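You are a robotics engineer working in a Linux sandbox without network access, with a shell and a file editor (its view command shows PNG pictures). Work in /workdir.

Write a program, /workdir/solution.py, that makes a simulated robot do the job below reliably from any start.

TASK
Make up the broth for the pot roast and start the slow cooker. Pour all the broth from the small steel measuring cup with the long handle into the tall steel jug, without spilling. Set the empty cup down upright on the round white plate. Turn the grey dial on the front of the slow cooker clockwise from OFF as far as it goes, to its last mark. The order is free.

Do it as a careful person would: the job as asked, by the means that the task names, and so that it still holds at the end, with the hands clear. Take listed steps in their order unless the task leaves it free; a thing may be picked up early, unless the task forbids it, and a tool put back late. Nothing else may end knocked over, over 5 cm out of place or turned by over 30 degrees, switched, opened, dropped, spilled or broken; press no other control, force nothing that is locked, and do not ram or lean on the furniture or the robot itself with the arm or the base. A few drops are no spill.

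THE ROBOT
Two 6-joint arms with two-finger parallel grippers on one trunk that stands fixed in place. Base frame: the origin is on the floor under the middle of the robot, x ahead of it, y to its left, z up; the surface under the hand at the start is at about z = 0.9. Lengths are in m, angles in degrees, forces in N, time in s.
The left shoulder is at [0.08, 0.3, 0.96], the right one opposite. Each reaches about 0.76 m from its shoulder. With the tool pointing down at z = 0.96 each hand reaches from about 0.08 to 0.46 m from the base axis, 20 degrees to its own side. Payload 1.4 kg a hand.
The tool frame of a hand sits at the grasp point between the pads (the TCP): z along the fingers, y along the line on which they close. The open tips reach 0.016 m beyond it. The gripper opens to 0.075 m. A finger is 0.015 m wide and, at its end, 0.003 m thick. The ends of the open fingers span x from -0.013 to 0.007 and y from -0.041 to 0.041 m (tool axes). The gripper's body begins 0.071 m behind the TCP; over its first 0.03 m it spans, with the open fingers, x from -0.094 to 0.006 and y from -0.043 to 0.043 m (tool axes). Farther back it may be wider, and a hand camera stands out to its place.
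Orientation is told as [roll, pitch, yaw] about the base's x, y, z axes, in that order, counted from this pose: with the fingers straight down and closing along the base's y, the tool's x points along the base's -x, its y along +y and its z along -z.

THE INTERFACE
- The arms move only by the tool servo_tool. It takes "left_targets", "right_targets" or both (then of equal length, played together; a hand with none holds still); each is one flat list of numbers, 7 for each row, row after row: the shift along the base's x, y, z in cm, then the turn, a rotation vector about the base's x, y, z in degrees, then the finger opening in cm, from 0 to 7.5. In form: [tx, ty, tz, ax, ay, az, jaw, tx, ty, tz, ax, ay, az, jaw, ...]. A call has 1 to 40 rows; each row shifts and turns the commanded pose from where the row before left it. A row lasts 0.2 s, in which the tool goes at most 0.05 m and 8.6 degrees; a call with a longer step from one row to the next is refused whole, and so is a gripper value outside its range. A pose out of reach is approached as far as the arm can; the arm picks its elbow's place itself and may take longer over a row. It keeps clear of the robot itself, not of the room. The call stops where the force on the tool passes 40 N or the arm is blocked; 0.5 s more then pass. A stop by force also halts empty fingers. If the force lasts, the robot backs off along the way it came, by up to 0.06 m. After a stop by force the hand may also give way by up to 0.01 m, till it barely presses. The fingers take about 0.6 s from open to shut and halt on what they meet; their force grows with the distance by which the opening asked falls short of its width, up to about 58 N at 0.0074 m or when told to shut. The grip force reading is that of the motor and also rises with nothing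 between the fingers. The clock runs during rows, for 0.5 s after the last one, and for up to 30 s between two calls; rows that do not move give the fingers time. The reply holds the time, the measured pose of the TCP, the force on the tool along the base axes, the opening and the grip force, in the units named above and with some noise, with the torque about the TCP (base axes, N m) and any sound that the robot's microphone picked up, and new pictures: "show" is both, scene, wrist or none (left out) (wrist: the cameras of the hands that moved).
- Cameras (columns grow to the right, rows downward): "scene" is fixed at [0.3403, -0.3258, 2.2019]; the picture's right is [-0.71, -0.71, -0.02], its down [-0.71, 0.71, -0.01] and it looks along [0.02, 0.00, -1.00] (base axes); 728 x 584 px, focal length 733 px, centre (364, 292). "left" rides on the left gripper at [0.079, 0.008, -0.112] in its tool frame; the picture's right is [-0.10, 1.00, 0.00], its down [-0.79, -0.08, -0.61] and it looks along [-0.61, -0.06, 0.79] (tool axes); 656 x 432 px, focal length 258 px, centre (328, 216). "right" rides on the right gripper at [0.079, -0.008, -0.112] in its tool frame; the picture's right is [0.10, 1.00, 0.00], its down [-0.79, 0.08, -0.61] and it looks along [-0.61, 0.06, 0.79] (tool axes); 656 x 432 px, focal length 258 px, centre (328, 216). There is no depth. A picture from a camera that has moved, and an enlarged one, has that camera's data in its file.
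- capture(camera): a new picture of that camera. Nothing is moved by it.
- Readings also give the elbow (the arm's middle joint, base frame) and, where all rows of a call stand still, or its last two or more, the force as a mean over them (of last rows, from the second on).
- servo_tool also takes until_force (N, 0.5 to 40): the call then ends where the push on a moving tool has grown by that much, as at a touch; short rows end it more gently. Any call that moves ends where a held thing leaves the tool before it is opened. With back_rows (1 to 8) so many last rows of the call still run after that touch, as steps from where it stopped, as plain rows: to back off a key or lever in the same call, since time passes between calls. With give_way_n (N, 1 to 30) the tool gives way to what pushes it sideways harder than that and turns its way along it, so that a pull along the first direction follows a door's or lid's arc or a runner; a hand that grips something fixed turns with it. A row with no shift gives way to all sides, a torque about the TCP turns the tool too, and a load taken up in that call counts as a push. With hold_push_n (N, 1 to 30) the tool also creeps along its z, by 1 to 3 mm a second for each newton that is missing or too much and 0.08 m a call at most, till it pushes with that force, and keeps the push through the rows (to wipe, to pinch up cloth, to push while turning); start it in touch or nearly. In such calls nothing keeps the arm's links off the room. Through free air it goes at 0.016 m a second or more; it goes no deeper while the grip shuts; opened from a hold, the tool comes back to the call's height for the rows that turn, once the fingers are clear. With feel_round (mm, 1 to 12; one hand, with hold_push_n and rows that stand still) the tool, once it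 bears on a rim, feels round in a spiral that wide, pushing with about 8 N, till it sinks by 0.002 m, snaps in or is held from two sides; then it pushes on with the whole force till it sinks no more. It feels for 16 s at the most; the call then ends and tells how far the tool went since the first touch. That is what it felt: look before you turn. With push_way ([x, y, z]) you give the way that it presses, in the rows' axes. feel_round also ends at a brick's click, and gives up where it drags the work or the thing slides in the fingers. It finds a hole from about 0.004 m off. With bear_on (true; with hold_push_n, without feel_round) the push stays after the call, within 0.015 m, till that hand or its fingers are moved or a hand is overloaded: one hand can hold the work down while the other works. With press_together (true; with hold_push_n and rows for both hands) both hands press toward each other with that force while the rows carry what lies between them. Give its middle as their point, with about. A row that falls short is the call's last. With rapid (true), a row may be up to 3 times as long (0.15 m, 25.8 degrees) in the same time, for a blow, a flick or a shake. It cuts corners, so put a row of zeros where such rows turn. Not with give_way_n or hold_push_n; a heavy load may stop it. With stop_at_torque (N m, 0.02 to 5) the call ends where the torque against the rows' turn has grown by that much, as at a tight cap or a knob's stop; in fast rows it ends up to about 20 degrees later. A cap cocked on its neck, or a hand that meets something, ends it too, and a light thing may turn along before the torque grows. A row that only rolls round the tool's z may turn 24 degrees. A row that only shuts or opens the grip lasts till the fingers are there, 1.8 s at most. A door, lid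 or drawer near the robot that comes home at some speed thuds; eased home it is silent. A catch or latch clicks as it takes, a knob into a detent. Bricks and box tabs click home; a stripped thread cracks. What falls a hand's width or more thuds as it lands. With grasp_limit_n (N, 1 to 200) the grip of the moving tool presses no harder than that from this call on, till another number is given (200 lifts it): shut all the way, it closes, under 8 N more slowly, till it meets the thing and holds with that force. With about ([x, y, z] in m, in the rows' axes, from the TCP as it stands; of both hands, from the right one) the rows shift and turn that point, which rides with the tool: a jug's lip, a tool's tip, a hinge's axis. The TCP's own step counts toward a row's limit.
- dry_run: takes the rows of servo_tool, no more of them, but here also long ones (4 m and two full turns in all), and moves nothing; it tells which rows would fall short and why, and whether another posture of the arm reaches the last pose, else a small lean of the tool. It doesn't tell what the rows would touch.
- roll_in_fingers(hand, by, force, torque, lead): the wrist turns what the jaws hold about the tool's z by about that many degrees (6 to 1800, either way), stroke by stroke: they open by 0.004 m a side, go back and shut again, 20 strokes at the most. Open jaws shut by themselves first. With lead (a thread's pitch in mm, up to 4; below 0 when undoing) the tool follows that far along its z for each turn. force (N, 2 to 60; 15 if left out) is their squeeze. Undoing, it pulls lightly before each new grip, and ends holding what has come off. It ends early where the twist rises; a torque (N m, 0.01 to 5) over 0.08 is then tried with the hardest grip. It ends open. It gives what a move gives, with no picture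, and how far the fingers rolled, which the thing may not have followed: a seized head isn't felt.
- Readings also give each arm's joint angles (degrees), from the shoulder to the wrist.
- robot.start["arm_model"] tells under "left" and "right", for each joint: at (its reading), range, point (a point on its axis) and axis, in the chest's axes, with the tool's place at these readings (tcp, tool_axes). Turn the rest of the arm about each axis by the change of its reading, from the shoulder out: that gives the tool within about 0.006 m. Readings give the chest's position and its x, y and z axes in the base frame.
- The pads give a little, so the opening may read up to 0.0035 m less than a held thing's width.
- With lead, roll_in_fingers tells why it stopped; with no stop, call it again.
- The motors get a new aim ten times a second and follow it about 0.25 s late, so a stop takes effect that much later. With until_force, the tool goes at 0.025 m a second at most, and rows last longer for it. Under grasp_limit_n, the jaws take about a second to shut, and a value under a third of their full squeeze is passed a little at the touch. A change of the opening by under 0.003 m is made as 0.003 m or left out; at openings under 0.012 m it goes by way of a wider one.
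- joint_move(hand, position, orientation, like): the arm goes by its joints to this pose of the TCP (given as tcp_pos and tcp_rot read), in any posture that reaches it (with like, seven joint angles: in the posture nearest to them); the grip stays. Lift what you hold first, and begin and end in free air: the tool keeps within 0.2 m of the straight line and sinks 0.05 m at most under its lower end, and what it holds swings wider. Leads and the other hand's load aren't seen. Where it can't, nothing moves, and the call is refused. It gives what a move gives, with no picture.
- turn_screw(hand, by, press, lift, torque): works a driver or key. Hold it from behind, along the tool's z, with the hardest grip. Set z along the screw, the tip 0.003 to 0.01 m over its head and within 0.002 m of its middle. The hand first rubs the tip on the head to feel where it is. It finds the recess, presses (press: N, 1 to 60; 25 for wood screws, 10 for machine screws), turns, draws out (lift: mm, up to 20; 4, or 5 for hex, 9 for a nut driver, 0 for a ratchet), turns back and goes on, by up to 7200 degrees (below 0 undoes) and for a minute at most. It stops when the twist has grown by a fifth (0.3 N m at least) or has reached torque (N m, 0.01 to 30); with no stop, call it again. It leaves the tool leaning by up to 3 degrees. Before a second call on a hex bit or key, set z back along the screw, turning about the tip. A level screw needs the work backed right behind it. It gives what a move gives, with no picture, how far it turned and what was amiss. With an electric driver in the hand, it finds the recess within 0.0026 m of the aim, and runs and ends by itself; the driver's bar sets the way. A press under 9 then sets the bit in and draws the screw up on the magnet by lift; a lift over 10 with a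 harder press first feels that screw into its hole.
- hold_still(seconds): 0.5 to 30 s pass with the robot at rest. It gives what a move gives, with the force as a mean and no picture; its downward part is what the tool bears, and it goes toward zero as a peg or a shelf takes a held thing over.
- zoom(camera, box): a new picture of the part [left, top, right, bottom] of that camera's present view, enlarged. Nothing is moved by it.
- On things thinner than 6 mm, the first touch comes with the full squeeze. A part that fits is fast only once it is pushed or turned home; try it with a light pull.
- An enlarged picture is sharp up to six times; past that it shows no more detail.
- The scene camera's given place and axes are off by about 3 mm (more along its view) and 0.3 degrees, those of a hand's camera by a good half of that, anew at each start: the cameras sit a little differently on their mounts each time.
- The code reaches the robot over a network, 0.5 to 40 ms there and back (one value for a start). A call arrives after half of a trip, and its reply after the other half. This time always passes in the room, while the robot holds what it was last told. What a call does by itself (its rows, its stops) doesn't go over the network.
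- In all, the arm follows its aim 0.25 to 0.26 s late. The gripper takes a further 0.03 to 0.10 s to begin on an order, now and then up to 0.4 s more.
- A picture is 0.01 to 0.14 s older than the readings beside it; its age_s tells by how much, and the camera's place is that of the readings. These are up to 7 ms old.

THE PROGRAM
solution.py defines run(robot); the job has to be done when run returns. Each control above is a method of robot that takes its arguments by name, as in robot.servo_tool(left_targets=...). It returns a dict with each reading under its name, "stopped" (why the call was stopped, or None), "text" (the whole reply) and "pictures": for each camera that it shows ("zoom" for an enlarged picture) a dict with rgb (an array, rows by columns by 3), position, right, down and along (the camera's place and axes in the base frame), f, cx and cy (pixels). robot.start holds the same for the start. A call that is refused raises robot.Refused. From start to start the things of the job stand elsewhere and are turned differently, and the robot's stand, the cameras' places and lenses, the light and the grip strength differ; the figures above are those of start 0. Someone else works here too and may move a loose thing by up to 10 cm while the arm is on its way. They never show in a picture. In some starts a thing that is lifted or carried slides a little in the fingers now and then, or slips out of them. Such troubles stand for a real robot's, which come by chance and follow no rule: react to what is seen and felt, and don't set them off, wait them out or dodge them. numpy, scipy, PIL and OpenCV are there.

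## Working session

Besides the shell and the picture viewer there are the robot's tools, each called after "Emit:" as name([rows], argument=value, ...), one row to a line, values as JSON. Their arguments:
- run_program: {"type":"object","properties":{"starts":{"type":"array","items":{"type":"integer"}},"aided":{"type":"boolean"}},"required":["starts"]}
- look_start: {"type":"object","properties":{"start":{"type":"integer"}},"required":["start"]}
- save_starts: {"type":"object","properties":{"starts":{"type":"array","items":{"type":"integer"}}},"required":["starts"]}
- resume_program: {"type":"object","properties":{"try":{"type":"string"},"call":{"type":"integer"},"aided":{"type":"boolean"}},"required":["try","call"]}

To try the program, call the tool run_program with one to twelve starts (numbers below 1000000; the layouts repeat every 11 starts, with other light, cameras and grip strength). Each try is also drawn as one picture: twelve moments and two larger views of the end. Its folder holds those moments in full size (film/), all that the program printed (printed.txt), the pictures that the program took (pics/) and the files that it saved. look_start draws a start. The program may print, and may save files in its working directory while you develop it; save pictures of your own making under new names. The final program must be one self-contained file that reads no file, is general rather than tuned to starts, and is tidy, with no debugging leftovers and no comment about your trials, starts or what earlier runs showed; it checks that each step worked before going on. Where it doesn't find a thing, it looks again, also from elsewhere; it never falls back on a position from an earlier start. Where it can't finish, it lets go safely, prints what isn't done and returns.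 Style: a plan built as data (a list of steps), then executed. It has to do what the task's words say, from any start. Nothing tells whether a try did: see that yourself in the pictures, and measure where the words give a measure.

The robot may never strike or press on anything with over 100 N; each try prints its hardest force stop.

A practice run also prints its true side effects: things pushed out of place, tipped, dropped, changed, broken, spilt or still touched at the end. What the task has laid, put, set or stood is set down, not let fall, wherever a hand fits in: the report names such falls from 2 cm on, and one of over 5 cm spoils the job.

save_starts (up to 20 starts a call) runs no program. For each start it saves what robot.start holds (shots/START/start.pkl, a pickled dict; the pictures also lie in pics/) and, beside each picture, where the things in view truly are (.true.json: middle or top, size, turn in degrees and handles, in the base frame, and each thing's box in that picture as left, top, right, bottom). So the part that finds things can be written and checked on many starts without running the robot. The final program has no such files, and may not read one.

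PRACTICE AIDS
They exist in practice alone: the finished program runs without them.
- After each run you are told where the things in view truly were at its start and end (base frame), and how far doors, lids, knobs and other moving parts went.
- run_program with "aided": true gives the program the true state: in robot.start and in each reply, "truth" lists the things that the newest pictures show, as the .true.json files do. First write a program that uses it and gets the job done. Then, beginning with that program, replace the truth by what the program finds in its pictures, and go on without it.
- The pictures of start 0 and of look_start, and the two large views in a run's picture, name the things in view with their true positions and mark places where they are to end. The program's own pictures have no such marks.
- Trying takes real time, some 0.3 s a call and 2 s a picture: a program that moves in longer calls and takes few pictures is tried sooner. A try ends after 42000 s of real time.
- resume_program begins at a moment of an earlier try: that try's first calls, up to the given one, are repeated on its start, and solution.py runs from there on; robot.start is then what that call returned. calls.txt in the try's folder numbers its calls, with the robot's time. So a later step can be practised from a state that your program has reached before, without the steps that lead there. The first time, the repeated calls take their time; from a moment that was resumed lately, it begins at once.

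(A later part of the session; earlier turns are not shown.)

```bash
cd /workdir && cat src/e_motion.py
```

```text
# ---------------------------------------------------------------------------- moving an arm

ROW_TIME, ROWS_A_CALL = 0.2, 40
BRISK, STEADY, GENTLE = (0.2, 40.0), (0.09, 20.0), (0.035, 12.0)
LOST_MOTION = 0.012


class Arm:
    """A soft arm. `goal` is where its tool should be and `pose` where it is reckoned to be.

    `bias` is what the joints' readings and the scene camera's place are off by, as far as the hand's
    camera has shown it. `windup` is what has been added to the command to make up for friction and
    a load's weight.
    """
    BIAS_SPREAD = np.array([1.0, 1.2, 1.5, 2.5, 2.5, 3.0, 0.006, 0.006, 0.001])
    SIGHT_SPREAD = np.array([0.0005, 0.0005, 0.0005, 1.2, 1.2, 1.2])

    def __init__(self, robot, side):
        self.robot, self.side, self.jaw, self.bias = robot, side, WIDE_OPEN, np.zeros(9)
        self.read(robot.start)
        self.goal, self.windup = self.pose, np.zeros(6)

    def read(self, reply):
        axes = Rotation.from_euler('xyz', reply[f'{self.side}_tcp_rot'], degrees=True).as_matrix() @ FINGERS_DOWN
        self.reading = Pose(np.array(reply[f'{self.side}_tcp_pos']), axes)
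        self.gap = reply[f'{self.side}_finger_gap']

    def start_afresh(self):
        """Count on from where the tool has got to."""
        self.goal, self.windup = self.pose, self.windup + difference(self.pose, self.goal)

    def set_bias(self, bias):
        self.start_afresh()
        self.bias = bias
        self.goal = self.pose

    def effects(self, reading, point):
        return np.hstack([joint_effects(self.side, reading, point), np.eye(6, 3)])

    def error(self, reading):
        return self.effects(reading, reading.p) @ self.bias

    @property
    def pose(self):
        return self.reading.moved(self.error(self.reading))

    def aim(self, pose):
        """What the arm reads when its tool is at a pose."""
        return pose.moved(-self.error(pose.moved(-self.error(pose))))

    def learn(self, seeming, real):
        """Put the likeliest share of the blame on each joint for a thing seen off its place."""
        effects = self.effects(self.reading, self.reading.p + seeming.p - self.pose.p)
        spread = effects * self.BIAS_SPREAD ** 2
        expected = spread @ effects.T + np.diag(self.SIGHT_SPREAD ** 2)
        self.set_bias(self.bias + spread.T @ np.linalg.solve(expected, difference(seeming, real)))

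    def send(self, moves, pace=GENTLE, pause=0, **options):
        """Make moves, each a shift and a turn, at no more than a pace of metres and degrees a second."""
        rows = []
        for move in moves:
            count = int(np.ceil(max(np.linalg.norm(move[:3]) / pace[0], np.linalg.norm(move[3:]) / pace[1], 1e-6) / ROW_TIME))
            rows += [np.r_[100 * move[:3] / count, move[3:] / count, 100 * self.jaw]] * count
        rows += [np.r_[np.zeros(6), 100 * self.jaw]] * pause
        for first in range(0, len(rows), ROWS_A_CALL):
            targets = np.concatenate(rows[first:first + ROWS_A_CALL]).tolist()
            reply = self.robot.servo_tool(**{f'{self.side}_targets': targets}, show='none', **options)
            self.read(reply)
            if reply['stopped']:
                self.goal, self.windup = self.pose, np.zeros(6)
                raise Trouble(f"the {self.side} arm was stopped: {reply['stopped']}")

    def follow(self, poses, pace=GENTLE, pause=0, unwind=False):
        aims = [self.aim(pose) for pose in (self.goal, *poses)]
        relief = self.windup * unwind
        self.goal, self.windup = poses[-1], self.windup - relief
        self.send([difference(a, b) - relief / len(poses) for a, b in zip(aims, aims[1:])], pace, pause)

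    def reach(self, goal, pace=GENTLE, tries=3):
        """Go to a pose and work off what the arm falls short by."""
        self.follow([goal], pace)
        for _ in range(tries):
            miss = difference(self.pose, goal)
            if np.linalg.norm(miss[:3]) < 0.0025 and np.linalg.norm(miss[3:]) < 1.2:
                return
            self.windup = self.windup + miss
            self.send([miss])
        if np.linalg.norm(goal.p - self.pose.p) > 0.025:
            raise Trouble(f'the {self.side} hand does not get to its place')

    def grip(self, jaw, force=200):
        self.jaw = jaw
        self.send([], pause=3, grasp_limit_n=force)

    def set_down(self, goal):
        """Lower a load till what is under it bears it."""
        self.reach(raised(goal, 0.016), tries=2)
        self.follow([raised(goal, 0.006)], unwind=True)
        for _ in range(12):
            before = self.pose.p[2]
            self.follow([raised(self.goal, -0.005)])
            if before - self.pose.p[2] < 0.002 and self.pose.p[2] - self.goal.p[2] > 0.008:
                self.follow([raised(self.goal, 0.006)])
                return
        raise Trouble('nothing takes the load over')

    def retreat(self):
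        """Draw the open fingers back along their length and lift them. Drawing back lets the arm sag."""
        self.start_afresh()
        start = raised(self.goal, LOST_MOTION)
        self.follow([start, backed(start)])
        self.follow([withdrawn(backed(start, 0.02))], STEADY)
```

```bash
cd /workdir && cat src/f_job.py
```

```text
# ---------------------------------------------------------------------------- the job

FINDERS = {'cooker': find_cooker, 'jug': find_jug, 'cup': find_cup, 'plate': find_plate}
OUTLINES = {'cooker': PANEL, 'jug': JUG_RIM, 'cup': CUP_OUTLINE, 'plate': PLATE_RIM}
HELD_GAPS = {'jug': (0.0008, 0.016), 'cup': (0.0006, 0.008)}
JAWS = {'jug': JUG_JAW, 'cup': CUP_JAW}


def around(point, reach=0.16):
    return dict(low=point[:2] - reach, high=point[:2] + reach)


@dataclass(frozen=True)
class Load:
    """A thing in a hand, with the tool's pose on it."""
    name: str
    arm: Arm
    grip: Pose


class Cook:
    def __init__(self, robot):
        self.robot = robot
        self.arms = {side: Arm(robot, side) for side in SIDES}
        self.overview = View(robot.start['pictures']['scene'])
        self.scene = {}
        self.load = None
        self.homes = {}
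        self.poured = False

    # ------------------------------------------------------------------------ looking

    def view(self, camera, picture):
        arm = self.arms.get(camera)
        return View(picture, arm.pose @ arm.reading.inverse()) if arm else View(picture)

    def capture(self, camera):
        return self.view(camera, self.robot.capture(camera=camera)['pictures'][camera])

    def zoom(self, camera, view, point, reach):
        return self.view(camera, self.robot.zoom(camera=camera, box=view.box(point, reach))['pictures']['zoom'])

    def close_up(self, point, reach):
        return self.zoom('scene', self.overview, point, reach)

    def glance(self, name, near):
        """The pose of a thing if the scene camera shows it near a pose."""
        found = FINDERS[name](self.close_up(near.p, 0.2), **around(near.p))
        return found and found[0]

    def search(self, name):
        """Poses in which a thing is seen, from the handiest look on."""
        if name in self.scene:
            yield self.glance(name, self.scene[name])
        for rank in range(3):
            self.clear_hands(rank)
            found = FINDERS[name](self.capture('scene'))
            yield found and self.glance(name, found[0])
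        for arm, swing in itertools.product(self.arms.values(), (0.0, 40.0, -25.0, 75.0)):
            if not self.grip_of(arm):
                azimuth = SIDES[arm.side] * swing
                self.travel(arm, Pose(SWIVEL[arm.side] + 0.38 * heading(azimuth) + 0.28 * Z,
                                      tool_axes(60.0, azimuth, 90.0 * SIDES[arm.side])))
                found = FINDERS[name](self.capture(arm.side))
                self.park(arm)
                yield found and found[0]

    def locate(self, name):
        for pose in self.search(name):
            if pose:
                self.scene[name] = pose
                return pose
        raise Trouble(f'the {name} is not to be seen')

    def confirm(self, name):
        """Make sure that nobody has moved a thing, as far as the arms let that be seen."""
        seen = self.glance(name, self.scene[name])
        if seen and apart(seen, self.scene[name]) > 0.008:
            self.scene[name] = seen
            raise Trouble(f'the {name} has been moved')

    def sight(self, arm, name, spot):
        """Let the hand's camera show how the hand stands to a spot on a thing."""
        thing, view = self.scene[name], self.capture(arm.side)
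        if name == 'cooker':
            view = self.zoom(arm.side, view, thing.carry(-0.04 * Y[None])[0], 0.1)
        found = sight(view, OUTLINES[name], thing, arm.pose.p)
        if not found:
            raise Trouble(f'the {name} is not where it was')
        arm.learn(found[0] @ Pose(spot), thing @ Pose(spot))
        return view, found[0]

    def line_up(self, name, cup):
        """How far the held cup truly is from this pose; None if the jug or plate under it has been moved."""
        thing = self.scene[name]
        view = self.close_up((cup.p + thing.p) / 2, 0.17)
        seen = settle(view, OUTLINES[name], thing)
        if apart(seen, thing) > 0.008 or view.match(OUTLINES[name], seen) < 0.2:
            return None
        rim = find_rim(view, cup.p)
        return flat(rim[0].p - cup.p) if rim else np.zeros(3)

    # ------------------------------------------------------------------------ moving and handling

    def grip_of(self, arm):
        return self.load.grip if self.load and self.load.arm is arm else None

    def travel(self, arm, goal, jaw=None):
        grip = self.grip_of(arm)
        if grip:
            arm.follow(plan_route(without(self.scene, 'cup'), arm.side, arm.goal, goal, arm.gap, cup_in_hand(grip)), STEADY)
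        else:
            arm.start_afresh()
            arm.jaw = arm.jaw if jaw is None else jaw
            arm.follow(plan_route(self.scene, arm.side, arm.goal, goal, arm.jaw), BRISK, unwind=True)

    def park(self, arm, rank=0):
        goal = plan_park(self.scene, self.overview, arm.side, rank, self.grip_of(arm))
        if np.linalg.norm(goal.p - arm.pose.p) > 0.04:
            self.travel(arm, goal)

    def come_near(self, arm, name, tool):
        """Bring the open hand to where its camera can show how it stands to a thing that it is to touch."""
        thing = self.scene[name]
        self.travel(arm, plan_look(self.scene, arm.side, thing.carry(OUTLINES[name][:, 0]), tool, JAWS[name]), JAWS[name])
        self.confirm(name)
        self.sight(arm, name, (thing.inverse() @ tool).p)

    def take(self, name, arm, grip):
        self.homes.setdefault(name, self.scene[name])
        arm.grip(0.0)
        arm.start_afresh()
        self.load = Load(name, arm, grip)
        self.check_grip()

    def holding(self):
        low, high = HELD_GAPS[self.load.name]
        return low < self.load.arm.gap < high

    def check_grip(self):
        if not self.holding():
            raise Trouble(f'the {self.load.name} is not in the fingers')

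    def put_down(self, pose):
        self.check_grip()
        tool = pose @ self.load.grip
        self.load.arm.set_down(dipped(tool) if self.load.name == 'cup' else tool)
        self.scene[self.load.name] = pose
        self.let_go()

    def let_go(self):
        name, arm, self.load = self.load.name, self.load.arm, None
        arm.grip(JAWS[name])
        arm.retreat()
        self.park(arm)

    def move_jug(self, goal):
        plan = safest(plan_jug_move(self.scene, goal), 'move the jug')
        arm, tool = self.arms[plan.side], self.scene['jug'] @ plan.grip
        self.come_near(arm, 'jug', tool)
        arm.reach(withdrawn(tool), STEADY, tries=1)
        arm.reach(tool)
        self.take('jug', arm, self.scene['jug'].inverse() @ arm.pose)
        way = raised(plan.path, JUG_LIFT) @ self.load.grip
        arm.reach(way[0], tries=10)
        self.check_grip()
        arm.follow([way[k] for k in range(1, 9)], (0.06, 10.0))
        self.put_down(goal)
        if apart(self.locate('jug'), goal) > 0.03:
            raise Trouble('the jug is not where it was to go')

    def lift_cup(self, plan):
        arm, tool = self.arms[plan.side], self.scene['cup'] @ plan.grip
        above, before, at = cup_approach(tool)
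        self.come_near(arm, 'cup', at)
        arm.follow([Pose(flat(above.p) + arm.goal.p[2] * Z, at.R), raised(before, 0.02)], STEADY)
        arm.reach(raised(before, 0.01), tries=1)
        arm.reach(before, tries=2)
        self.confirm('cup')
        arm.reach(at, tries=2)
        self.take('cup', arm, plan.grip)
        arm.follow([raised(at, 0.012)])
        arm.reach(raised(tool, 0.035))
        self.check_grip()

    def fetch_cup(self):
        """Take the cup by its handle, after swinging that round to where a hand can take it."""
        for _ in range(6):
            cup = self.locate('cup')
            plan = plan_fetch(self.scene, not self.poured)
            if abs(wrap(plan.path.yaw - cup.yaw)) < 1:
                return self.lift_cup(plan)
            self.swing_handle(plan_stroke(self.scene, plan.path.yaw))
        raise Trouble("the cup's handle does not come round")

    def swing_handle(self, stroke):
        arm, tools = self.arms[stroke.side], stroke.path
        self.come_near(arm, 'cup', tools[0])
        arm.jaw = 0.0
        self.travel(arm, withdrawn(tools[0]))
        arm.reach(tools[0].shifted(0.012 * Z - 0.02 * tools[0].R[:, 2]), tries=2)
        arm.reach(tools[0], tries=2)
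        for k in range(1, len(tools.p)):
            arm.reach(tools[k], tries=1)
        arm.follow([arm.goal.shifted(0.012 * unit(tools.p[-2] - tools.p[-1])), withdrawn(arm.goal)])
        self.park(arm)

    def rest_cup(self):
        arm, grip = self.load.arm, self.load.grip
        cup = plan_rest(self.scene, arm.side, grip, not self.poured).path
        self.travel(arm, raised(cup, 0.035) @ grip)
        self.put_down(cup)

    def recover(self):
        """Set down what is held, take the hands away, and forget what their cameras showed."""
        if self.load:
            name, arm, grip = self.load.name, self.load.arm, self.load.grip
            held = arm.pose @ grip.inverse()
            below = upright(flat(held.p) + self.scene[name].p[2] * Z, held.yaw)
            if not self.holding():
                self.scene[name] = below
                self.let_go()
            elif name == 'jug':
                self.put_down(below)
            else:
                arm.follow(between(arm.goal, upright(held.p + 0.03 * Z, held.yaw) @ grip, SWIVEL[arm.side]), STEADY)
                self.rest_cup()
        for arm in self.arms.values():
            if arm.pose.p[2] < 1.06:
                if arm.jaw == 0.0 and arm.gap > 0.003:
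                    arm.grip(DIAL_JAW)
                arm.retreat()
            self.park(arm)
            arm.set_bias(0 * arm.bias)

    # ------------------------------------------------------------------------ the steps

    def raise_hands(self):
        for arm in self.arms.values():
            arm.start_afresh()
            arm.follow([Pose(arm.goal.p + (1.05 - arm.goal.p[2]) * Z, tool_axes(25.0, facing(arm.side, arm.goal.p)))], BRISK)
            self.park(arm)

    def survey(self):
        self.overview = self.capture('scene')
        for name, finder in FINDERS.items():
            found = finder(self.overview)
            if found:
                self.scene[name] = found[0]
            self.locate(name)
        self.scene['dial'] = self.scene['cooker']
        self.clear_hands()

    def make_room(self):
        self.locate('jug')
        goal = plan_room(self.scene, self.overview)
        if goal:
            self.move_jug(goal)

    def turn_dial(self):
        plan = plan_dial(self.scene)
        arm = self.arms[plan.side]
        self.travel(arm, plan.path[0] @ plan.grip, DIAL_JAW)
        angle = dial_angle(*self.sight(arm, 'cooker', np.zeros(3)))[0]

        def tool(at, away=0.0):
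            return on_dial(self.scene['cooker'], at) @ Pose(-away * X) @ plan.grip

        arm.follow([tool(at, HOVER) for at in np.linspace(DIAL_OFF, angle, 6)], STEADY)
        arm.reach(tool(angle, 0.024), tries=2)
        arm.reach(tool(angle), tries=2)
        arm.grip(0.0, DIAL_SQUEEZE)
        if not 0.006 < arm.gap < 0.02:
            raise Trouble("the dial's rib is not between the fingers")
        arm.follow([tool(at) for at in np.linspace(angle, DIAL_LAST + DIAL_OVERTURN, 28)], (0.05, 30.0), pause=2)
        arm.follow([tool(DIAL_LAST + 3)])
        arm.grip(DIAL_JAW)
        arm.follow([tool(DIAL_LAST, HOVER)])
        angle = dial_angle(*self.sight(arm, 'cooker', np.zeros(3)))[0]
        self.park(arm)
        if angle < DIAL_LAST - 12:
            raise Trouble('the dial is short of its last mark')

    def return_jug(self):
        home = self.homes.get('jug')
        for _ in range(3):
            if not home or apart(self.locate('jug'), home) < 0.03 and abs(wrap(self.scene['jug'].yaw - home.yaw)) < 18:
                return
            self.move_jug(home)
        raise Trouble('the jug does not stand as it stood')

    def pour(self):
        self.locate('jug')
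        self.locate('plate')
        self.fetch_cup()
        arm, grip = self.load.arm, self.load.grip
        for _ in range(4):
            cups = safest([plan_pour(self.scene, arm.side, grip)], 'pour').path
            self.travel(arm, cups[0] @ grip)
            arm.reach(arm.goal)
            self.check_grip()
            off = self.line_up('jug', arm.pose @ grip.inverse())
            if off is None:
                self.locate('jug')
                continue
            tools = cups.shifted(-off) @ grip
            arm.reach(tools[0])
            arm.follow([tools[k] for k in range(1, 29)], (0.1, 40.0), pause=8)
            arm.follow([tools[k] for k in range(26, -1, -2)], (0.12, 42.0), pause=3)
            cup = (arm.pose @ grip.inverse()).shifted(off)
            view = self.close_up(cup.p, 0.12)
            seen = find_rim(view, cup.p)
            if is_broth(view.colours((seen[0] if seen else cup).carry(disc(0.7 * CUP_R)))).mean() < 0.3:
                self.poured = True
                return
        raise Trouble('there is still broth in the cup')

    def serve(self):
        for _ in range(5):
            if not self.load:
                self.fetch_cup()
            arm, grip = self.load.arm, self.load.grip
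            self.locate('plate')
            plan = plan_serve(self.scene, arm.side, grip)
            if plan.risk > TOO_RISKY:
                self.rest_cup()
                continue
            self.travel(arm, raised(plan.path, 0.035) @ grip)
            arm.reach(arm.goal, tries=2)
            off = self.line_up('plate', arm.pose @ grip.inverse())
            if off is not None:
                self.put_down(plan.path.shifted(-off))
                plate = self.locate('plate')
                rim = find_rim(self.close_up(plate.p, 0.15), self.scene['cup'].p)
                if apart(rim[0] if rim else self.locate('cup'), plate) < 0.03:
                    return
        raise Trouble('the cup does not stand on the plate')

    def clear_hands(self, rank=0):
        for arm in self.arms.values():
            self.park(arm, rank)


# ---------------------------------------------------------------------------- the plan

@dataclass(frozen=True)
class Step:
    goal: str
    action: callable
    needs: tuple = ()
    tries: int = 4


PLAN = [
    Step('raise the hands', Cook.raise_hands),
    Step('find the cooker, jug, cup and plate', Cook.survey, tries=2),
    Step('pour the broth into the jug', Cook.pour, (Cook.survey,)),
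    Step('set the empty cup on the plate', Cook.serve, (Cook.pour,)),
    Step('make room in front of the dial', Cook.make_room, (Cook.survey,), tries=6),
    Step('turn the dial to its last mark', Cook.turn_dial, (Cook.survey,)),
    Step('put the jug back', Cook.return_jug, (Cook.survey,), tries=6),
    Step('take the hands clear', Cook.clear_hands),
]


def attempt(cook, step):
    """Carry a step out, again after any trouble. Tells whether it worked."""
    for _ in range(step.tries):
        for action in (step.action, Cook.recover):
            try:
                action(cook)
            except (Trouble, cook.robot.Refused) as trouble:
                print(f'Trying to {step.goal}: {trouble}.')
            else:
                if action is step.action:
                    return True
    return False


def run(robot):
    cook, done = Cook(robot), []
    for step in PLAN:
        if all(need in done for need in step.needs) and attempt(cook, step):
            done.append(step.action)
        else:
            print(f'Not done: {step.goal}.')
```

```bash
cd /workdir && cat src/b_vision.py
```

```text
# ---------------------------------------------------------------------------- outlines
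# An outline is an array of short segments, N x 2 x 3, in a thing's own frame. The cup's and the
# jug's frames lie in the middle of the rim with x along the handle. The cooker's frame lies at
# the foot of the dial with x pointing into the cooker.

def line(*corners, step=0.004):
    corners = np.array(corners, float)
    parts = [np.linspace(a, b, max(2, int(np.linalg.norm(b - a) / step) + 1))
             for a, b in zip(corners, corners[1:])]
    return np.concatenate([np.stack([part[:-1], part[1:]], 1) for part in parts])


def oval(a, b, centre=(0, 0, 0), count=60):
    points = heading(np.linspace(0, 360, count + 1)) * [a, b, 0] + centre
    return np.stack([points[:-1], points[1:]], 1)


CUP_RIM = oval(CUP_R, CUP_R)
CUP_HANDLE = line((0.045, 0.0083, -0.002), (0.085, 0.0087, -0.001), (0.116, 0.01, 0), (0.123, 0.006, 0),
                  (HANDLE_END, 0, 0),
                  (0.123, -0.006, 0), (0.116, -0.01, 0), (0.085, -0.0087, -0.001), (0.045, -0.0083, -0.002))
CUP_OUTLINE = np.concatenate([CUP_RIM, CUP_HANDLE])
JUG_RIM = oval(JUG_R, JUG_R)
JUG_HANDLE = line((0.058, 0, -0.014), (0.083, 0, -0.014), (0.091, 0, -0.024), step=0.002)
PLATE_RIM = oval(PLATE_R, PLATE_R)
CROCK_RIM = np.concatenate([oval(CROCK_AXES[0] - inset, CROCK_AXES[1] - inset,
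                                 (*CROCK_AT, CROCK_TOP - DIAL_Z), 120) for inset in (0, 0.016)])
PANEL_TOP = line((0, 0.035, 0.051), (0, -0.12, 0.051), step=0.002)


def on_panel(radius, left, up, out, count):
    return oval(radius, radius, count=count)[..., ::-1] + [-out, left, up]


PANEL = np.concatenate([
    on_panel(DIAL_R, 0, 0, 0.002, 40), on_panel(DIAL_R - 0.001, 0, 0, DISC_TOP, 30),
    on_panel(0.0062, -0.064, -0.009, 0.001, 16), on_panel(0.0062, -0.103, -0.009, 0.001, 16),
    line((0, -0.0475, 0.008), (0, -0.0475, 0.029), (0, -0.118, 0.029), (0, -0.118, 0.008), (0, -0.0475, 0.008),
         step=0.006),
    line((0.002, -0.12, 0.0515), (0.002, 0.035, 0.0515), step=0.008),
    line((0.002, 0.0395, 0.046), (0.002, 0.0395, -0.035), step=0.008)])
POINTER = np.array([(-RIB_TOP, 0, up) for up in np.linspace(0.006, 0.016, 6)])
RIB = np.concatenate([line((-out, side, -0.017), (-out, side, 0.017))
                      for side in (-0.0058, 0.0058) for out in (DISC_TOP, RIB_TOP - 0.002)])


# ---------------------------------------------------------------------------- pictures

def pick(layer, uv):
    """A layer's values at pixel places; zero outside the picture."""
    where = (uv.reshape(-1, 2) - 0.5).astype(np.float32)
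    count = len(where)
    where = np.pad(where, ((0, -count % 128), (0, 0))).reshape(-1, 128, 2)
    values = cv2.remap(layer, where, None, cv2.INTER_LINEAR)
    return values.reshape(-1, *layer.shape[2:])[:count].reshape(*uv.shape[:-1], *layer.shape[2:])


def edge_field(rgb, blur):
    """The way in which edges run at each pixel, as a doubled angle, weighted by their strength."""
    image = cv2.GaussianBlur(np.sqrt(rgb.astype(np.float32) / 255), (0, 0), max(0.8, 0.5 * blur))
    gx, gy = (cv2.Sobel(image, cv2.CV_32F, *order) * (max(0.8, 0.5 * blur) / 8) for order in ((1, 0), (0, 1)))
    xx, yy, xy = ((a * b).mean(-1) for a, b in ((gx, gx), (gy, gy), (gx, gy)))
    power = xx + yy
    field = np.dstack([yy - xx, -2 * xy]) / (np.sqrt(power * (power + 0.03 ** 2)) + 1e-9)[..., None]
    return cv2.GaussianBlur(field, (0, 0), 0.7 * blur)


class View:
    """A picture with its camera, whose given place may be corrected."""

    def __init__(self, picture, correction=upright(np.zeros(3))):
        self.rgb = np.ascontiguousarray(picture['rgb'])
        self.eye = correction.carry(np.array([picture['position']], float))[0]
        self.axes = np.array([picture[key] for key in ('right', 'down', 'along')], float) @ correction.R.T
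        self.f = picture['f']
        self.centre = np.array([picture['cx'], picture['cy']], float)
        self.size = np.array(self.rgb.shape[1::-1])
        self.fields = {}

    def project(self, points):
        local = (points - self.eye) @ self.axes.T
        return self.centre + self.f * local[..., :2] / np.maximum(local[..., 2:], 1e-3)

    def scale(self, point):
        """Pixels to the metre at a point."""
        return self.f / max(1e-3, (point - self.eye) @ self.axes[2])

    def sees(self, points, border=2):
        uv = self.project(points)
        return ((uv > border) & (uv < self.size - border)).all(-1)

    def colours(self, points):
        return pick(self.rgb, self.project(points)).astype(float)

    def support(self, segments, blur):
        """How well the picture's edges follow each segment, from -1 to 1."""
        if blur not in self.fields:
            self.fields[blur] = edge_field(self.rgb, blur)
        ends = self.project(segments)
        run = ends[..., 1, :] - ends[..., 0, :]
        field = pick(self.fields[blur], ends.mean(-2))
        u, v = run[..., 0], run[..., 1]
        return (field[..., 0] * (u * u - v * v) + field[..., 1] * 2 * u * v) / (u * u + v * v + 1e-9)

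    def match(self, outline, pose, blur=1.5):
        """The mean support for an outline at a pose, or at each of a stack of poses."""
        points = pose.carry(outline.reshape(-1, 3))
        return self.support(points.reshape(*points.shape[:-2], -1, 2, 3), blur).mean(-1)

    def box(self, point, reach):
        """The part of the picture that shows all within reach of a point."""
        half = np.minimum(reach * self.scale(point) * self.size / self.size.min(), self.size / 2)
        middle = np.clip(self.project(point), half, self.size - half)
        return [int(round(value)) for value in (*(middle - half), *(middle + half))]


class TopView:
    """A picture redrawn as a map of the level plane at height z."""
    STEP = 0.002

    def __init__(self, view, z, low=(0.05, -1.1), high=(1.1, 0.8)):
        xs, ys = (np.arange(a, b, self.STEP) for a, b in zip(low, high))
        self.points = np.stack(np.broadcast_arrays(xs[None, :], ys[:, None], z), -1)
        uv = (view.project(self.points) - 0.5).astype(np.float32)
        self.rgb = cv2.remap(view.rgb, uv, None, cv2.INTER_LINEAR, borderMode=cv2.BORDER_REPLICATE)
        self.seen = view.sees(self.points)

    def peaks(self, score, count, apart=0.03):
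        score = np.where(self.seen, score, -np.inf)
        tops = np.argwhere(self.seen & (score == ndimage.maximum_filter(score, int(apart / self.STEP))))
        tops = tops[np.argsort(-score[tuple(tops.T)])[:count]]
        return list(self.points[tuple(tops.T)])

    def rings(self, radius, count):
        """The likeliest middles of circles of this radius."""
        field = edge_field(self.rgb, 1.2) * self.seen[..., None]
        r = radius / self.STEP
        v, u = np.mgrid[-int(r) - 3:int(r) + 4, -int(r) - 3:int(r) + 4]
        band, angle = np.exp(-(np.hypot(u, v) - r) ** 2), 2 * np.arctan2(v, u)
        score = sum(cv2.filter2D(field[..., k], -1, (-band * wave(angle)).astype(np.float32))
                    for k, wave in enumerate((np.cos, np.sin)))
        return self.peaks(score, count)


def is_broth(rgb):
    r, g, b = np.moveaxis(rgb + 1.0, -1, 0)
    return (r > 25) & (r > 1.25 * g) & (r > 1.5 * b) & (g > 0.3 * r) & (g > 1.05 * b)


def ring(radius, count=60):
    return oval(radius, radius, count=count)[:, 0]


def disc(radius):
    return np.concatenate([ring(share * radius, 16) for share in np.linspace(0.3, 0.85, 4)])


def climb(score, size, count):
    """The point near zero where a score of `count` numbers is highest."""
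    simplex = np.vstack([np.zeros(count), size * np.eye(count)])
    return optimize.minimize(lambda x: -score(x), np.zeros(count), method='Nelder-Mead',
                             options=dict(initial_simplex=simplex, xatol=0.02 * size, fatol=1e-4,
                                          maxfev=120 * count)).x


def settle(view, outline, pose, slack=0.004):
    """Slide and turn a pose on its level plane till the outline fits best."""
    def moved(x):
        return Pose(pose.p + [x[0], x[1], 0], turn(Z, 600 * x[2]) @ pose.R)

    for blur in (max(2.0, round(0.7 * slack * view.scale(pose.p))), 1.5):
        pose = moved(climb(lambda x: view.match(outline, moved(x), blur), 1.5 * blur / view.scale(pose.p), 3))
    return pose


# ---------------------------------------------------------------------------- finding things
# Each finder gives a pose and a figure of merit, or None.

YAWS = np.arange(-180.0, 180.0, 2.0)


def likeliest(found, least):
    found = max(found, key=lambda item: item[1], default=None)
    return found if found and found[1] >= least else None


def broth_share(view, pose, points):
    return is_broth(view.colours(pose.carry(points))).mean()


def find_cup(view, **area):
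    found = []
    for place in TopView(view, COUNTER + CUP_H, **area).rings(CUP_R, 8):
        place = settle(view, CUP_RIM, upright(place)).p
        along = view.match(CUP_HANDLE, upright(place, YAWS), max(1.5, round(0.002 * view.scale(place))))
        cup = settle(view, CUP_OUTLINE, upright(place, YAWS[along.argmax()]))
        fit = min(view.match(CUP_RIM, cup), view.match(CUP_HANDLE, cup)) + 0.2 * broth_share(view, cup, disc(CUP_R))
        found.append((cup, fit * (1 - broth_share(view, cup, ring(1.2 * CUP_R)))))
    return likeliest(found, 0.34)


def find_rim(view, near):
    """The rim of a cup that is held close to a known place."""
    top = TopView(view, near[2], near[:2] - 0.075, near[:2] + 0.075)
    rims = [settle(view, CUP_RIM, upright(place)) for place in top.rings(CUP_R, 3)]
    return likeliest([(rim, view.match(CUP_RIM, rim)) for rim in rims if np.linalg.norm(rim.p - near) < 0.03], 0.3)


def find_jug(view, **area):
    found = []
    for place in TopView(view, COUNTER + JUG_H, **area).rings(JUG_R, 8):
        jug = settle(view, JUG_RIM, upright(place))
        within, beyond = (broth_share(view, jug, points) for points in (disc(JUG_R), ring(1.25 * JUG_R)))
        found.append((jug, view.match(JUG_RIM, jug) * min(1.0, 3 * within) * (1 - beyond)))
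    found = likeliest(found, 0.3)
    if found:
        place = found[0].p
        jugs = upright(place, YAWS)
        bar = [np.max([view.colours(jugs.carry(JUG_HANDLE[:, 0] + (side + dy) * Y)).mean(-1)
                       for dy in np.linspace(-0.003, 0.003, 7)], 0) for side in (0, -0.012, 0.012)]
        gleam = np.clip(np.log((bar[0] + 10) / (np.maximum(bar[1], bar[2]) + 10)), -0.5, 0.5).mean(-1)
        edges = view.match(JUG_HANDLE, jugs, max(1.5, round(0.003 * view.scale(place))))
        return upright(place, YAWS[ndimage.gaussian_filter1d(gleam + edges, 1, mode='wrap').argmax()]), found[1]


def find_plate(view, **area):
    found = []
    for place in TopView(view, COUNTER + PLATE_H, **area).rings(PLATE_R, 5):
        plate = settle(view, PLATE_RIM, upright(place))
        inside, outside = (np.median(view.colours(plate.carry(ring(r))).min(-1))
                           for r in (0.85 * PLATE_R, 1.12 * PLATE_R))
        found.append((plate, view.match(PLATE_RIM, plate) * (inside - outside) / (inside + 1)))
    return likeliest(found, 0.25)


def find_cooker(view, **area):
    """The dial shows as a small pale spot on a dark ground, with the crock's rim behind it."""
    top = TopView(view, DIAL_Z + 0.005, **area)
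    pale = np.sqrt(top.rgb.min(-1).astype(np.float32) / 255)
    spot = cv2.GaussianBlur(pale, (0, 0), 4) - cv2.GaussianBlur(pale, (0, 0), 14)
    outline = np.concatenate([CROCK_RIM, PANEL_TOP])
    stew = oval(CROCK_AXES[0] - 0.035, CROCK_AXES[1] - 0.035, (*CROCK_AT, 1.06 - DIAL_Z))[:, 0]
    found = []
    for place in top.peaks(spot, 25):
        inner, ground = (view.colours(place + ring(r)).min(-1) for r in (0.007, 0.032))
        contrast = 1 - np.percentile(ground, 75) / (np.percentile(inner, 25) + 1)
        if contrast > 0.25:
            cookers = Pose(place - 0.005 * Z + 0.011 * heading(YAWS), turn(Z, YAWS))
            segments = cookers.carry(outline.reshape(-1, 3)).reshape(len(YAWS), -1, 2, 3)
            rim = view.support(segments, 2.5).sum(-1) / (view.sees(segments[:, :, 0]).sum(-1) + 40)
            points = cookers.carry(stew)
            broth = (is_broth(view.colours(points)).sum(-1) + 1) / (view.sees(points).sum(-1) + 2)
            merit = rim * np.sqrt(broth) * contrast
            found.append((cookers[merit.argmax()], merit.max()))
    return likeliest(found, 0.15)


def sight(view, outline, thing, tcp, spread=0.036):
    """Where a thing seems to lie for a hand whose readings are off, and how well its outline fits."""
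    along = unit(thing.p - view.eye)
    right = unit(np.cross(view.axes[1], along))
    frame = np.array([right, np.cross(along, right), 2.5 * along])
    pixel = 1 / view.scale(thing.p)

    def moved(start, x):
        return Pose(start.p + x[:3] @ frame, from_rotvec(1200 * x[3:]) @ start.R)

    def merit(pose, blur):
        slip = pose.p + pose.R @ thing.R.T @ (tcp - thing.p) - tcp
        odd = slip @ slip / 0.015 ** 2 + (3 - np.trace(pose.R @ thing.R.T)) / np.radians(5) ** 2
        return view.match(outline, pose, blur) - 0.008 * odd

    coarse = max(2.0, round(0.0018 / pixel))
    sideways = np.arange(-spread, spread + 1e-4, 0.003)
    steps = np.stack(np.meshgrid(sideways, sideways, np.arange(-0.012, 0.0121, 0.004), indexing='ij'), -1)
    scores = view.match(outline, Pose(thing.p + steps @ frame, thing.R), coarse)
    tops = np.argwhere(scores == ndimage.maximum_filter(scores, 3))
    found = []
    for index in tops[np.argsort(-scores[tuple(tops.T)])[:3]]:
        pose = thing.shifted(steps[tuple(index)] @ frame)
        for blur in (coarse, max(1.5, round(0.4 * coarse))):
            pose = moved(pose, climb(lambda x: merit(moved(pose, x), blur), 1.5 * blur * pixel, 6))
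        found.append((pose, merit(pose, blur)))
    return likeliest(found, 0.3)


def dial_angle(view, cooker):
    """The pointer's angle, clockwise from straight up."""
    angles = np.arange(-90.0, 91.0, 1.0)
    dials = cooker @ Pose(np.zeros(3), turn(X, angles))
    red = 0
    for side in (-0.0008, 0, 0.0008):
        r, g, b = np.moveaxis(view.colours(dials.carry(POINTER + side * Y)) + 10, -1, 0)
        red = red + np.clip(np.log(r / np.maximum(g, b)), 0, 0.6).mean(-1)
    merit = red + view.match(RIB, dials, max(1.5, round(0.0008 * view.scale(cooker.p))))
    return angles[merit.argmax()], merit.max()


def clutter(view, place):
    """The share of the counter round a place that stands out from the rest of it."""
    rings = np.concatenate([ring(r) for r in np.linspace(0.01, 0.08, 8)])
    points = flat(place) + COUNTER * Z + rings
    colours = np.sqrt(view.colours(points)[view.sees(points)] / 255)
    return float((np.abs(colours - np.median(colours, 0)).max(-1) > 0.15).mean()) if len(colours) else 0.0
```

```bash
cd /workdir && cat dev/trace.py dev/watch.py dev/w_jug.py dev/tr.sh dev/ed.py; cat dev/fake.py; ls runs/020_start5 | head -30
```

```text
# ======================= development trace (not part of the final program)
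import pickle, functools
np.set_printoptions(suppress=True, precision=3, linewidth=200)
_T = {'n': 0, 'truth': {}, 'time': 0, 'cook': None}
_LOG = open('trace.txt', 'w')
def log(*a):
    print(f"{_T['time']:6.1f}", *a, file=_LOG, flush=True)
class Spy:
    def __init__(s, r): s.r = r; s.start = r.start; s.Refused = r.Refused; s.calls = 0
    def __getattr__(s, name):
        def call(**kw):
            rep = getattr(s.r, name)(**kw); s.calls += 1
            _T['time'] = rep.get('time', _T['time'])
            for t in rep.get('truth') or []: _T['truth'][t['name']] = t
            if name in ('capture', 'zoom'):
                pic = rep['pictures']['zoom' if name == 'zoom' else kw['camera']]; _T['n'] += 1
                c = _T['cook']; f = f"p{_T['n']:02d}_{kw['camera'][0]}{'z' if name == 'zoom' else ''}"
                a = c.arms.get(kw['camera']); K = a and a.pose @ a.reading.inverse()
                pickle.dump(dict(pic=pic, fix=K and (np.array(K.p), np.array(K.R)), truth=rep.get('truth'), scene={k: (np.array(v.p), np.array(v.R)) for k, v in c.scene.items()},
                                 tcp={k: (np.array(a.pose.p), np.array(a.pose.R)) for k, a in c.arms.items()},
                                 load=c.load and (c.load.name, c.load.arm.side, np.array(c.load.grip.p), np.array(c.load.grip.R))), open(f + '.pkl', 'wb'))
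                cv2.imwrite(f + '.jpg', pic['rgb'][..., ::-1])
                tr = {t['name']: t for t in rep.get('truth') or []}
                log('   pic', f, '#', s.calls, *[f"{n.split()[-1]} {tr[n].get('now') if 'dial' in n else (tr[n]['centre'], tr[n].get('yaw'), tr[n].get('tilt'))}" for n in ('measuring cup', 'steel jug', 'heat dial') if n in tr])
            else:
                odd = [l for l in rep['text'].split('\n') if not l.startswith(('time:', 'left_', 'right_', 'chest', 'left joints allow', 'right joints allow'))]
                side = 'left' if 'left_targets' in kw else 'right'
                a = _T['cook'].arms[side]; a.read(rep); m = difference(a.goal, a.pose)
                log('   ', side[0], '#', s.calls, len(kw.get(side + '_targets', [])) // 7, a.pose.p, 'err', (m[:3] * 1000).round(), m[3:].round(1), 'gap', a.gap, rep[side + '_grasp_force'], 'F', rep[side + '_ft_force'], rep[side + '_ft_torque'], rep['stopped'] or '', *odd)
            return rep
        return call
def _wrap(owner, name, show=None):
    f = owner[name] if isinstance(owner, dict) else getattr(owner, name)
    @functools.wraps(f)
    def g(*a, **k):
        if show is None: log(name, *[x for x in a if isinstance(x, (str, int, float))])
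        try: r = f(*a, **k)
        except Trouble as e: log('  TROUBLE', name, e); raise
        if show: log('  ', name, show(r, *a))
        return r
    if isinstance(owner, dict): owner[name] = g
    else: setattr(owner, name, g)
def _found(r, *a): return r and f"{r[0].p} yaw {r[0].yaw:.0f} merit {r[1]:.2f}"
def _opt(r, *a): return f"{r.side} risk {r.risk:.2f} cost {r.cost:.2f}" + (f" lean {np.degrees(np.arccos(-r.grip.R[2, 2])):.0f} at {r.grip.p}" if r.grip is not None else '')
for _n in FINDERS: _wrap(FINDERS, _n, _found)
_wrap(globals(), 'find_rim', _found)
_wrap(globals(), 'sight', lambda r, v, o, T, tcp: r and f"merit {r[1]:.2f} shift {(r[0].p - T.p) * 1000} turn {rotvec(r[0].R @ T.R.T).round(1)}")
_wrap(globals(), 'dial_angle', lambda r, *a: np.round(r, 2))
_wrap(globals(), 'safest', lambda r, o, what: what + ': ' + _opt(r))
_wrap(Cook, 'line_up', lambda r, *a: r)
for _n in ('lift_cup', 'move_jug', 'put_down', 'let_go', 'swing_handle', 'rest_cup', 'recover', 'park', 'locate', 'travel', 'confirm'): _wrap(Cook, _n)
_wrap(Arm, 'learn', lambda r, s, *a: f'{s.bias[:6].round(1)} {(s.bias[6:] * 1000).round()}')
_attempt = attempt
def attempt(cook, step):
    log('STEP', step.goal); return _attempt(cook, step)
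_init = Cook.__init__
def _init2(self, robot):
    _init(self, robot); _T['cook'] = self
Cook.__init__ = _init2
_run = run
def run(robot):
    _run(Spy(robot))

# ---- logs the true pose of jug and cup after every move near them
_send = Arm.send
WATCH = {'on': 0}
def _look():
    r = _T['cook'].robot.r.capture(camera='scene')
    tr = {t['name']: t for t in r.get('truth') or []}
    log('      TRUE', *[f"{n.split()[-1]} {tr[n]['centre']} y{tr[n].get('yaw')} t{tr[n].get('tilt')} foot {tr[n].get('foot_top_z')}" for n in WATCH['names'] if n in tr])
def send(self, moves, *a, **k):
    c = _T['cook']
    if c.load and ('steel ' + c.load.name in WATCH['names'] or 'measuring ' + c.load.name in WATCH['names']): WATCH['on'] = 4
    if WATCH['on'] and len(moves) > 4 and c.load:
        for i in range(0, len(moves), 3): _send(self, moves[i:i + 3], *a, **k); _look()
        return
    _send(self, moves, *a, **k)
    if WATCH['on']: WATCH['on'] -= 1; _look()
Arm.send = send
WATCH['names'] = ['steel jug']
PLAN[:] = [replace(s, needs=()) for s in PLAN if s.action in (Cook.survey, Cook.make_room, Cook.return_jug)]
_i0 = Cook.__init__
def _i1(self, robot):
    robot.start['pictures'] = robot.r.capture(camera='scene')['pictures']; _i0(self, robot)
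Cook.__init__ = _i1
#!/bin/sh
# tr.sh run_dir from to : condensed trace
sed -n "/$2/,/${3:-ZZZZ}/p" runs/$1/trace.txt | grep -v -E ' (park|travel)( [0-9.]*)?$' | sed 's/ jug (\[[^)]*)//; s/ dial [-0-9.]*$//; s/ F \[[^]]*\] \[[^]]*\]//; s/  */ /g' | cut -c1-140
def edit(p,*pairs):
    s=open(p).read()
    for a,b in pairs:
        assert s.count(a)==1,(p,a,s.count(a))
        s=s.replace(a,b)
    open(p,'w').write(s)
def span(p,a,b):
    s=open(p).read();i=s.index(a);return s[i:s.index(b,i+1)]
A,B,C,D,E,F=['/workdir/src/'+n+'.py' for n in('a_geometry','b_vision','c_model','d_planning','e_motion','f_job')]
"""Offline run of the whole plan with ideal arms and true poses, to test the planners."""
import sys,time,pickle,io,contextlib;sys.path.insert(0,'/workdir/dev')
from col import layout
import glob
for f in sorted(glob.glob('/workdir/src/*.py')): exec(open(f).read())
np.set_printoptions(suppress=True,precision=3,linewidth=160)
def scene_of(i):
    L=layout(i%11);ck=upright(L['piv'],bearing(L['ax']))
    return dict(cooker=ck,dial=ck,jug=upright(np.r_[L['jug'][:2],1.027],bearing(L['jdir'])),cup=upright(np.r_[L['cup'][:2],.951],bearing(L['hdir'])),plate=upright(np.r_[L['plate'][:2],.92]))
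W={}
class FakeRobot:
    class Refused(Exception): pass
    def __init__(s,i): s.start=pickle.load(open(f'/workdir/shots/{i}/start.pkl','rb'))
def note(x): W['notes'].append(x)
def send(self,moves,pace=GENTLE,pause=0,**o):
    for m in moves:
        self.reading=self.reading.moved(m)
        W['time']+=.2*np.ceil(max(np.linalg.norm(m[:3])/pace[0],np.linalg.norm(m[3:])/pace[1],1e-6)/.2)
        a,slack,_=posture(self.side,self.reading);sp=np.minimum(a-JOINT_LOW,JOINT_HIGH-a)
        if slack<-.003 or sp.min()<-2: W['bad'].add(f"{W['what']}:{'slack' if slack<-.003 else 'q%d'%(sp.argmin()+1)}")
    W['time']+=.5+.2*pause
    self.gap=self.jaw or W['gap']
Arm.send=send
Arm.set_down=lambda s,g:s.reach(g)
Cook.capture=lambda s,c:s.overview
Cook.close_up=lambda s,p,r:s.overview
def locate(s,n): s.scene[n]=W['S'][n];return s.scene[n]
Cook.locate=locate
Cook.confirm=lambda *a:None
Cook.sight=lambda s,a,n,p:(None,s.scene[n])
Cook.line_up=lambda s,*a:np.zeros(3)
for n in FINDERS: FINDERS[n]=lambda v,**k:None
find_rim=lambda *a:None
is_broth=lambda c:np.zeros(len(c),bool)
clutter=lambda *a:0.
def dial_angle(v,c): W['dial']=-W['dial'];return W['dial'],2.
def wrapm(name,before=None,after=None):
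    f=getattr(Cook,name)
    def g(s,*a,**k):
        W['what']=name
        if before: before(s,*a)
        r=f(s,*a,**k)
        if after: after(s,*a)
        return r
    setattr(Cook,name,g)
lean_of=lambda R: round(float(np.degrees(np.arccos(-R[2,2]))))
def b_take(s,name,arm,grip): W['gap']={'jug':.005,'cup':.002}[name]
wrapm('take',b_take)
wrapm('lift_cup',lambda s,plan:note(f"cup:{plan.side[0]} r{plan.risk:.2f} c{plan.cost:.2f} phi{abs(wrap(bearing(plan.grip.R[:,2])-180)):.0f}"))
wrapm('move_jug',lambda s,place:note(f"jug>{s.scene['cooker'].inverse().carry(place.p[None])[0,:2].round(2)}"+('' if s.overview.sees(place.carry(JUG_RIM[:,0])).all() else 'HIDDEN')))
_ps=plan_serve
def plan_serve(*a): r=_ps(*a);W['sr']=r.risk;return r
def b_put(s,pose): W['S'][s.load.name]=pose
wrapm('put_down',b_put)
def a_swing(s,st):
    cup=W['S']['cup'];a=bearing(st.path.p-cup.p);sense=np.sign(wrap(a[-1]-a[-2]))
    tool=st.path[-1];mid=(tool@finger_pusher(tool.R).inverse()).p
    new=bearing(mid-cup.p)+sense*14
    note(f"swing:{st.side[0]} r{st.risk:.2f} {cup.yaw:.0f}>{wrap(new):.0f}");W['S']['cup']=upright(cup.p,new)
wrapm('swing_handle',None,a_swing)
wrapm('rest_cup',lambda s:note('rest'))
wrapm('travel');wrapm('let_go')
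_pd=plan_dial
def plan_dial(S): W['gap']=.011;return _pd(S)
_pp=safest
def safest(o,what):
    r=_pp(o,what)
    if what in('pour','move the jug'): note(f'{what[:4]}:{r.side[0]} r{r.risk:.2f}')
    if what=='reach the dial': W['dr']=r.risk
    return r
_pl=plan_look
def plan_look(S,side,pts,tool,jaw):
    t=_pl(S,side,pts,tool,jaw);c=t@HAND_CAMERA;m=pts.mean(0);s=c.inverse().carry(pts)
    if 'LOOK' in __import__('os').environ: note(f"look el{np.degrees(np.arcsin(unit(c.p-m)[2])):.0f} d{np.linalg.norm(c.p-m):.2f} off{np.degrees(np.abs(np.arctan2(s[:,:2],s[:,2:]))).max(0).round()} dip{np.linalg.norm(rotvec(t.R@tool.R.T)):.0f} h{t.p[2]-m[2]:.2f} r{arm_risk(S,side,t,jaw):.2f}")
    return t
def trial(i,S):
    W.update(S=dict(S),time=0,notes=[],bad=set(),dial=60.,gap=0,what='',dr=0);t=time.time();out=io.StringIO()
    with contextlib.redirect_stdout(out): run(FakeRobot(i))
    msgs=list(dict.fromkeys(out.getvalue().splitlines()))
    print(i,' | '.join(W['notes'][:12]),f"serve r{W.get('sr',0):.2f} dial r{W['dr']:.2f} T{W['time']:.0f} cpu{time.time()-t:.0f}",W['bad'] or '',*['\n     !! '+m for m in msgs],flush=True)
    return not any(m.startswith('Not done') for m in msgs)
if __name__=='__main__':
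    for i in map(int,sys.argv[1:] or range(11)): trial(i,scene_of(i))
calls.txt
film
film.png
p01_s.jpg
p01_s.pkl
p02_sz.jpg
p02_sz.pkl
p03_sz.jpg
p03_sz.pkl
p04_sz.jpg
p04_sz.pkl
p05_sz.jpg
p05_sz.pkl
p06_sz.jpg
p06_sz.pkl
p07_sz.jpg
p07_sz.pkl
p08_r.jpg
p08_r.pkl
p09_sz.jpg
p09_sz.pkl
p10_sz.jpg
p10_sz.pkl
p11_r.jpg
p11_r.pkl
p12_sz.jpg
p12_sz.pkl
p13_sz.jpg
p13_sz.pkl
p14_r.jpg
```

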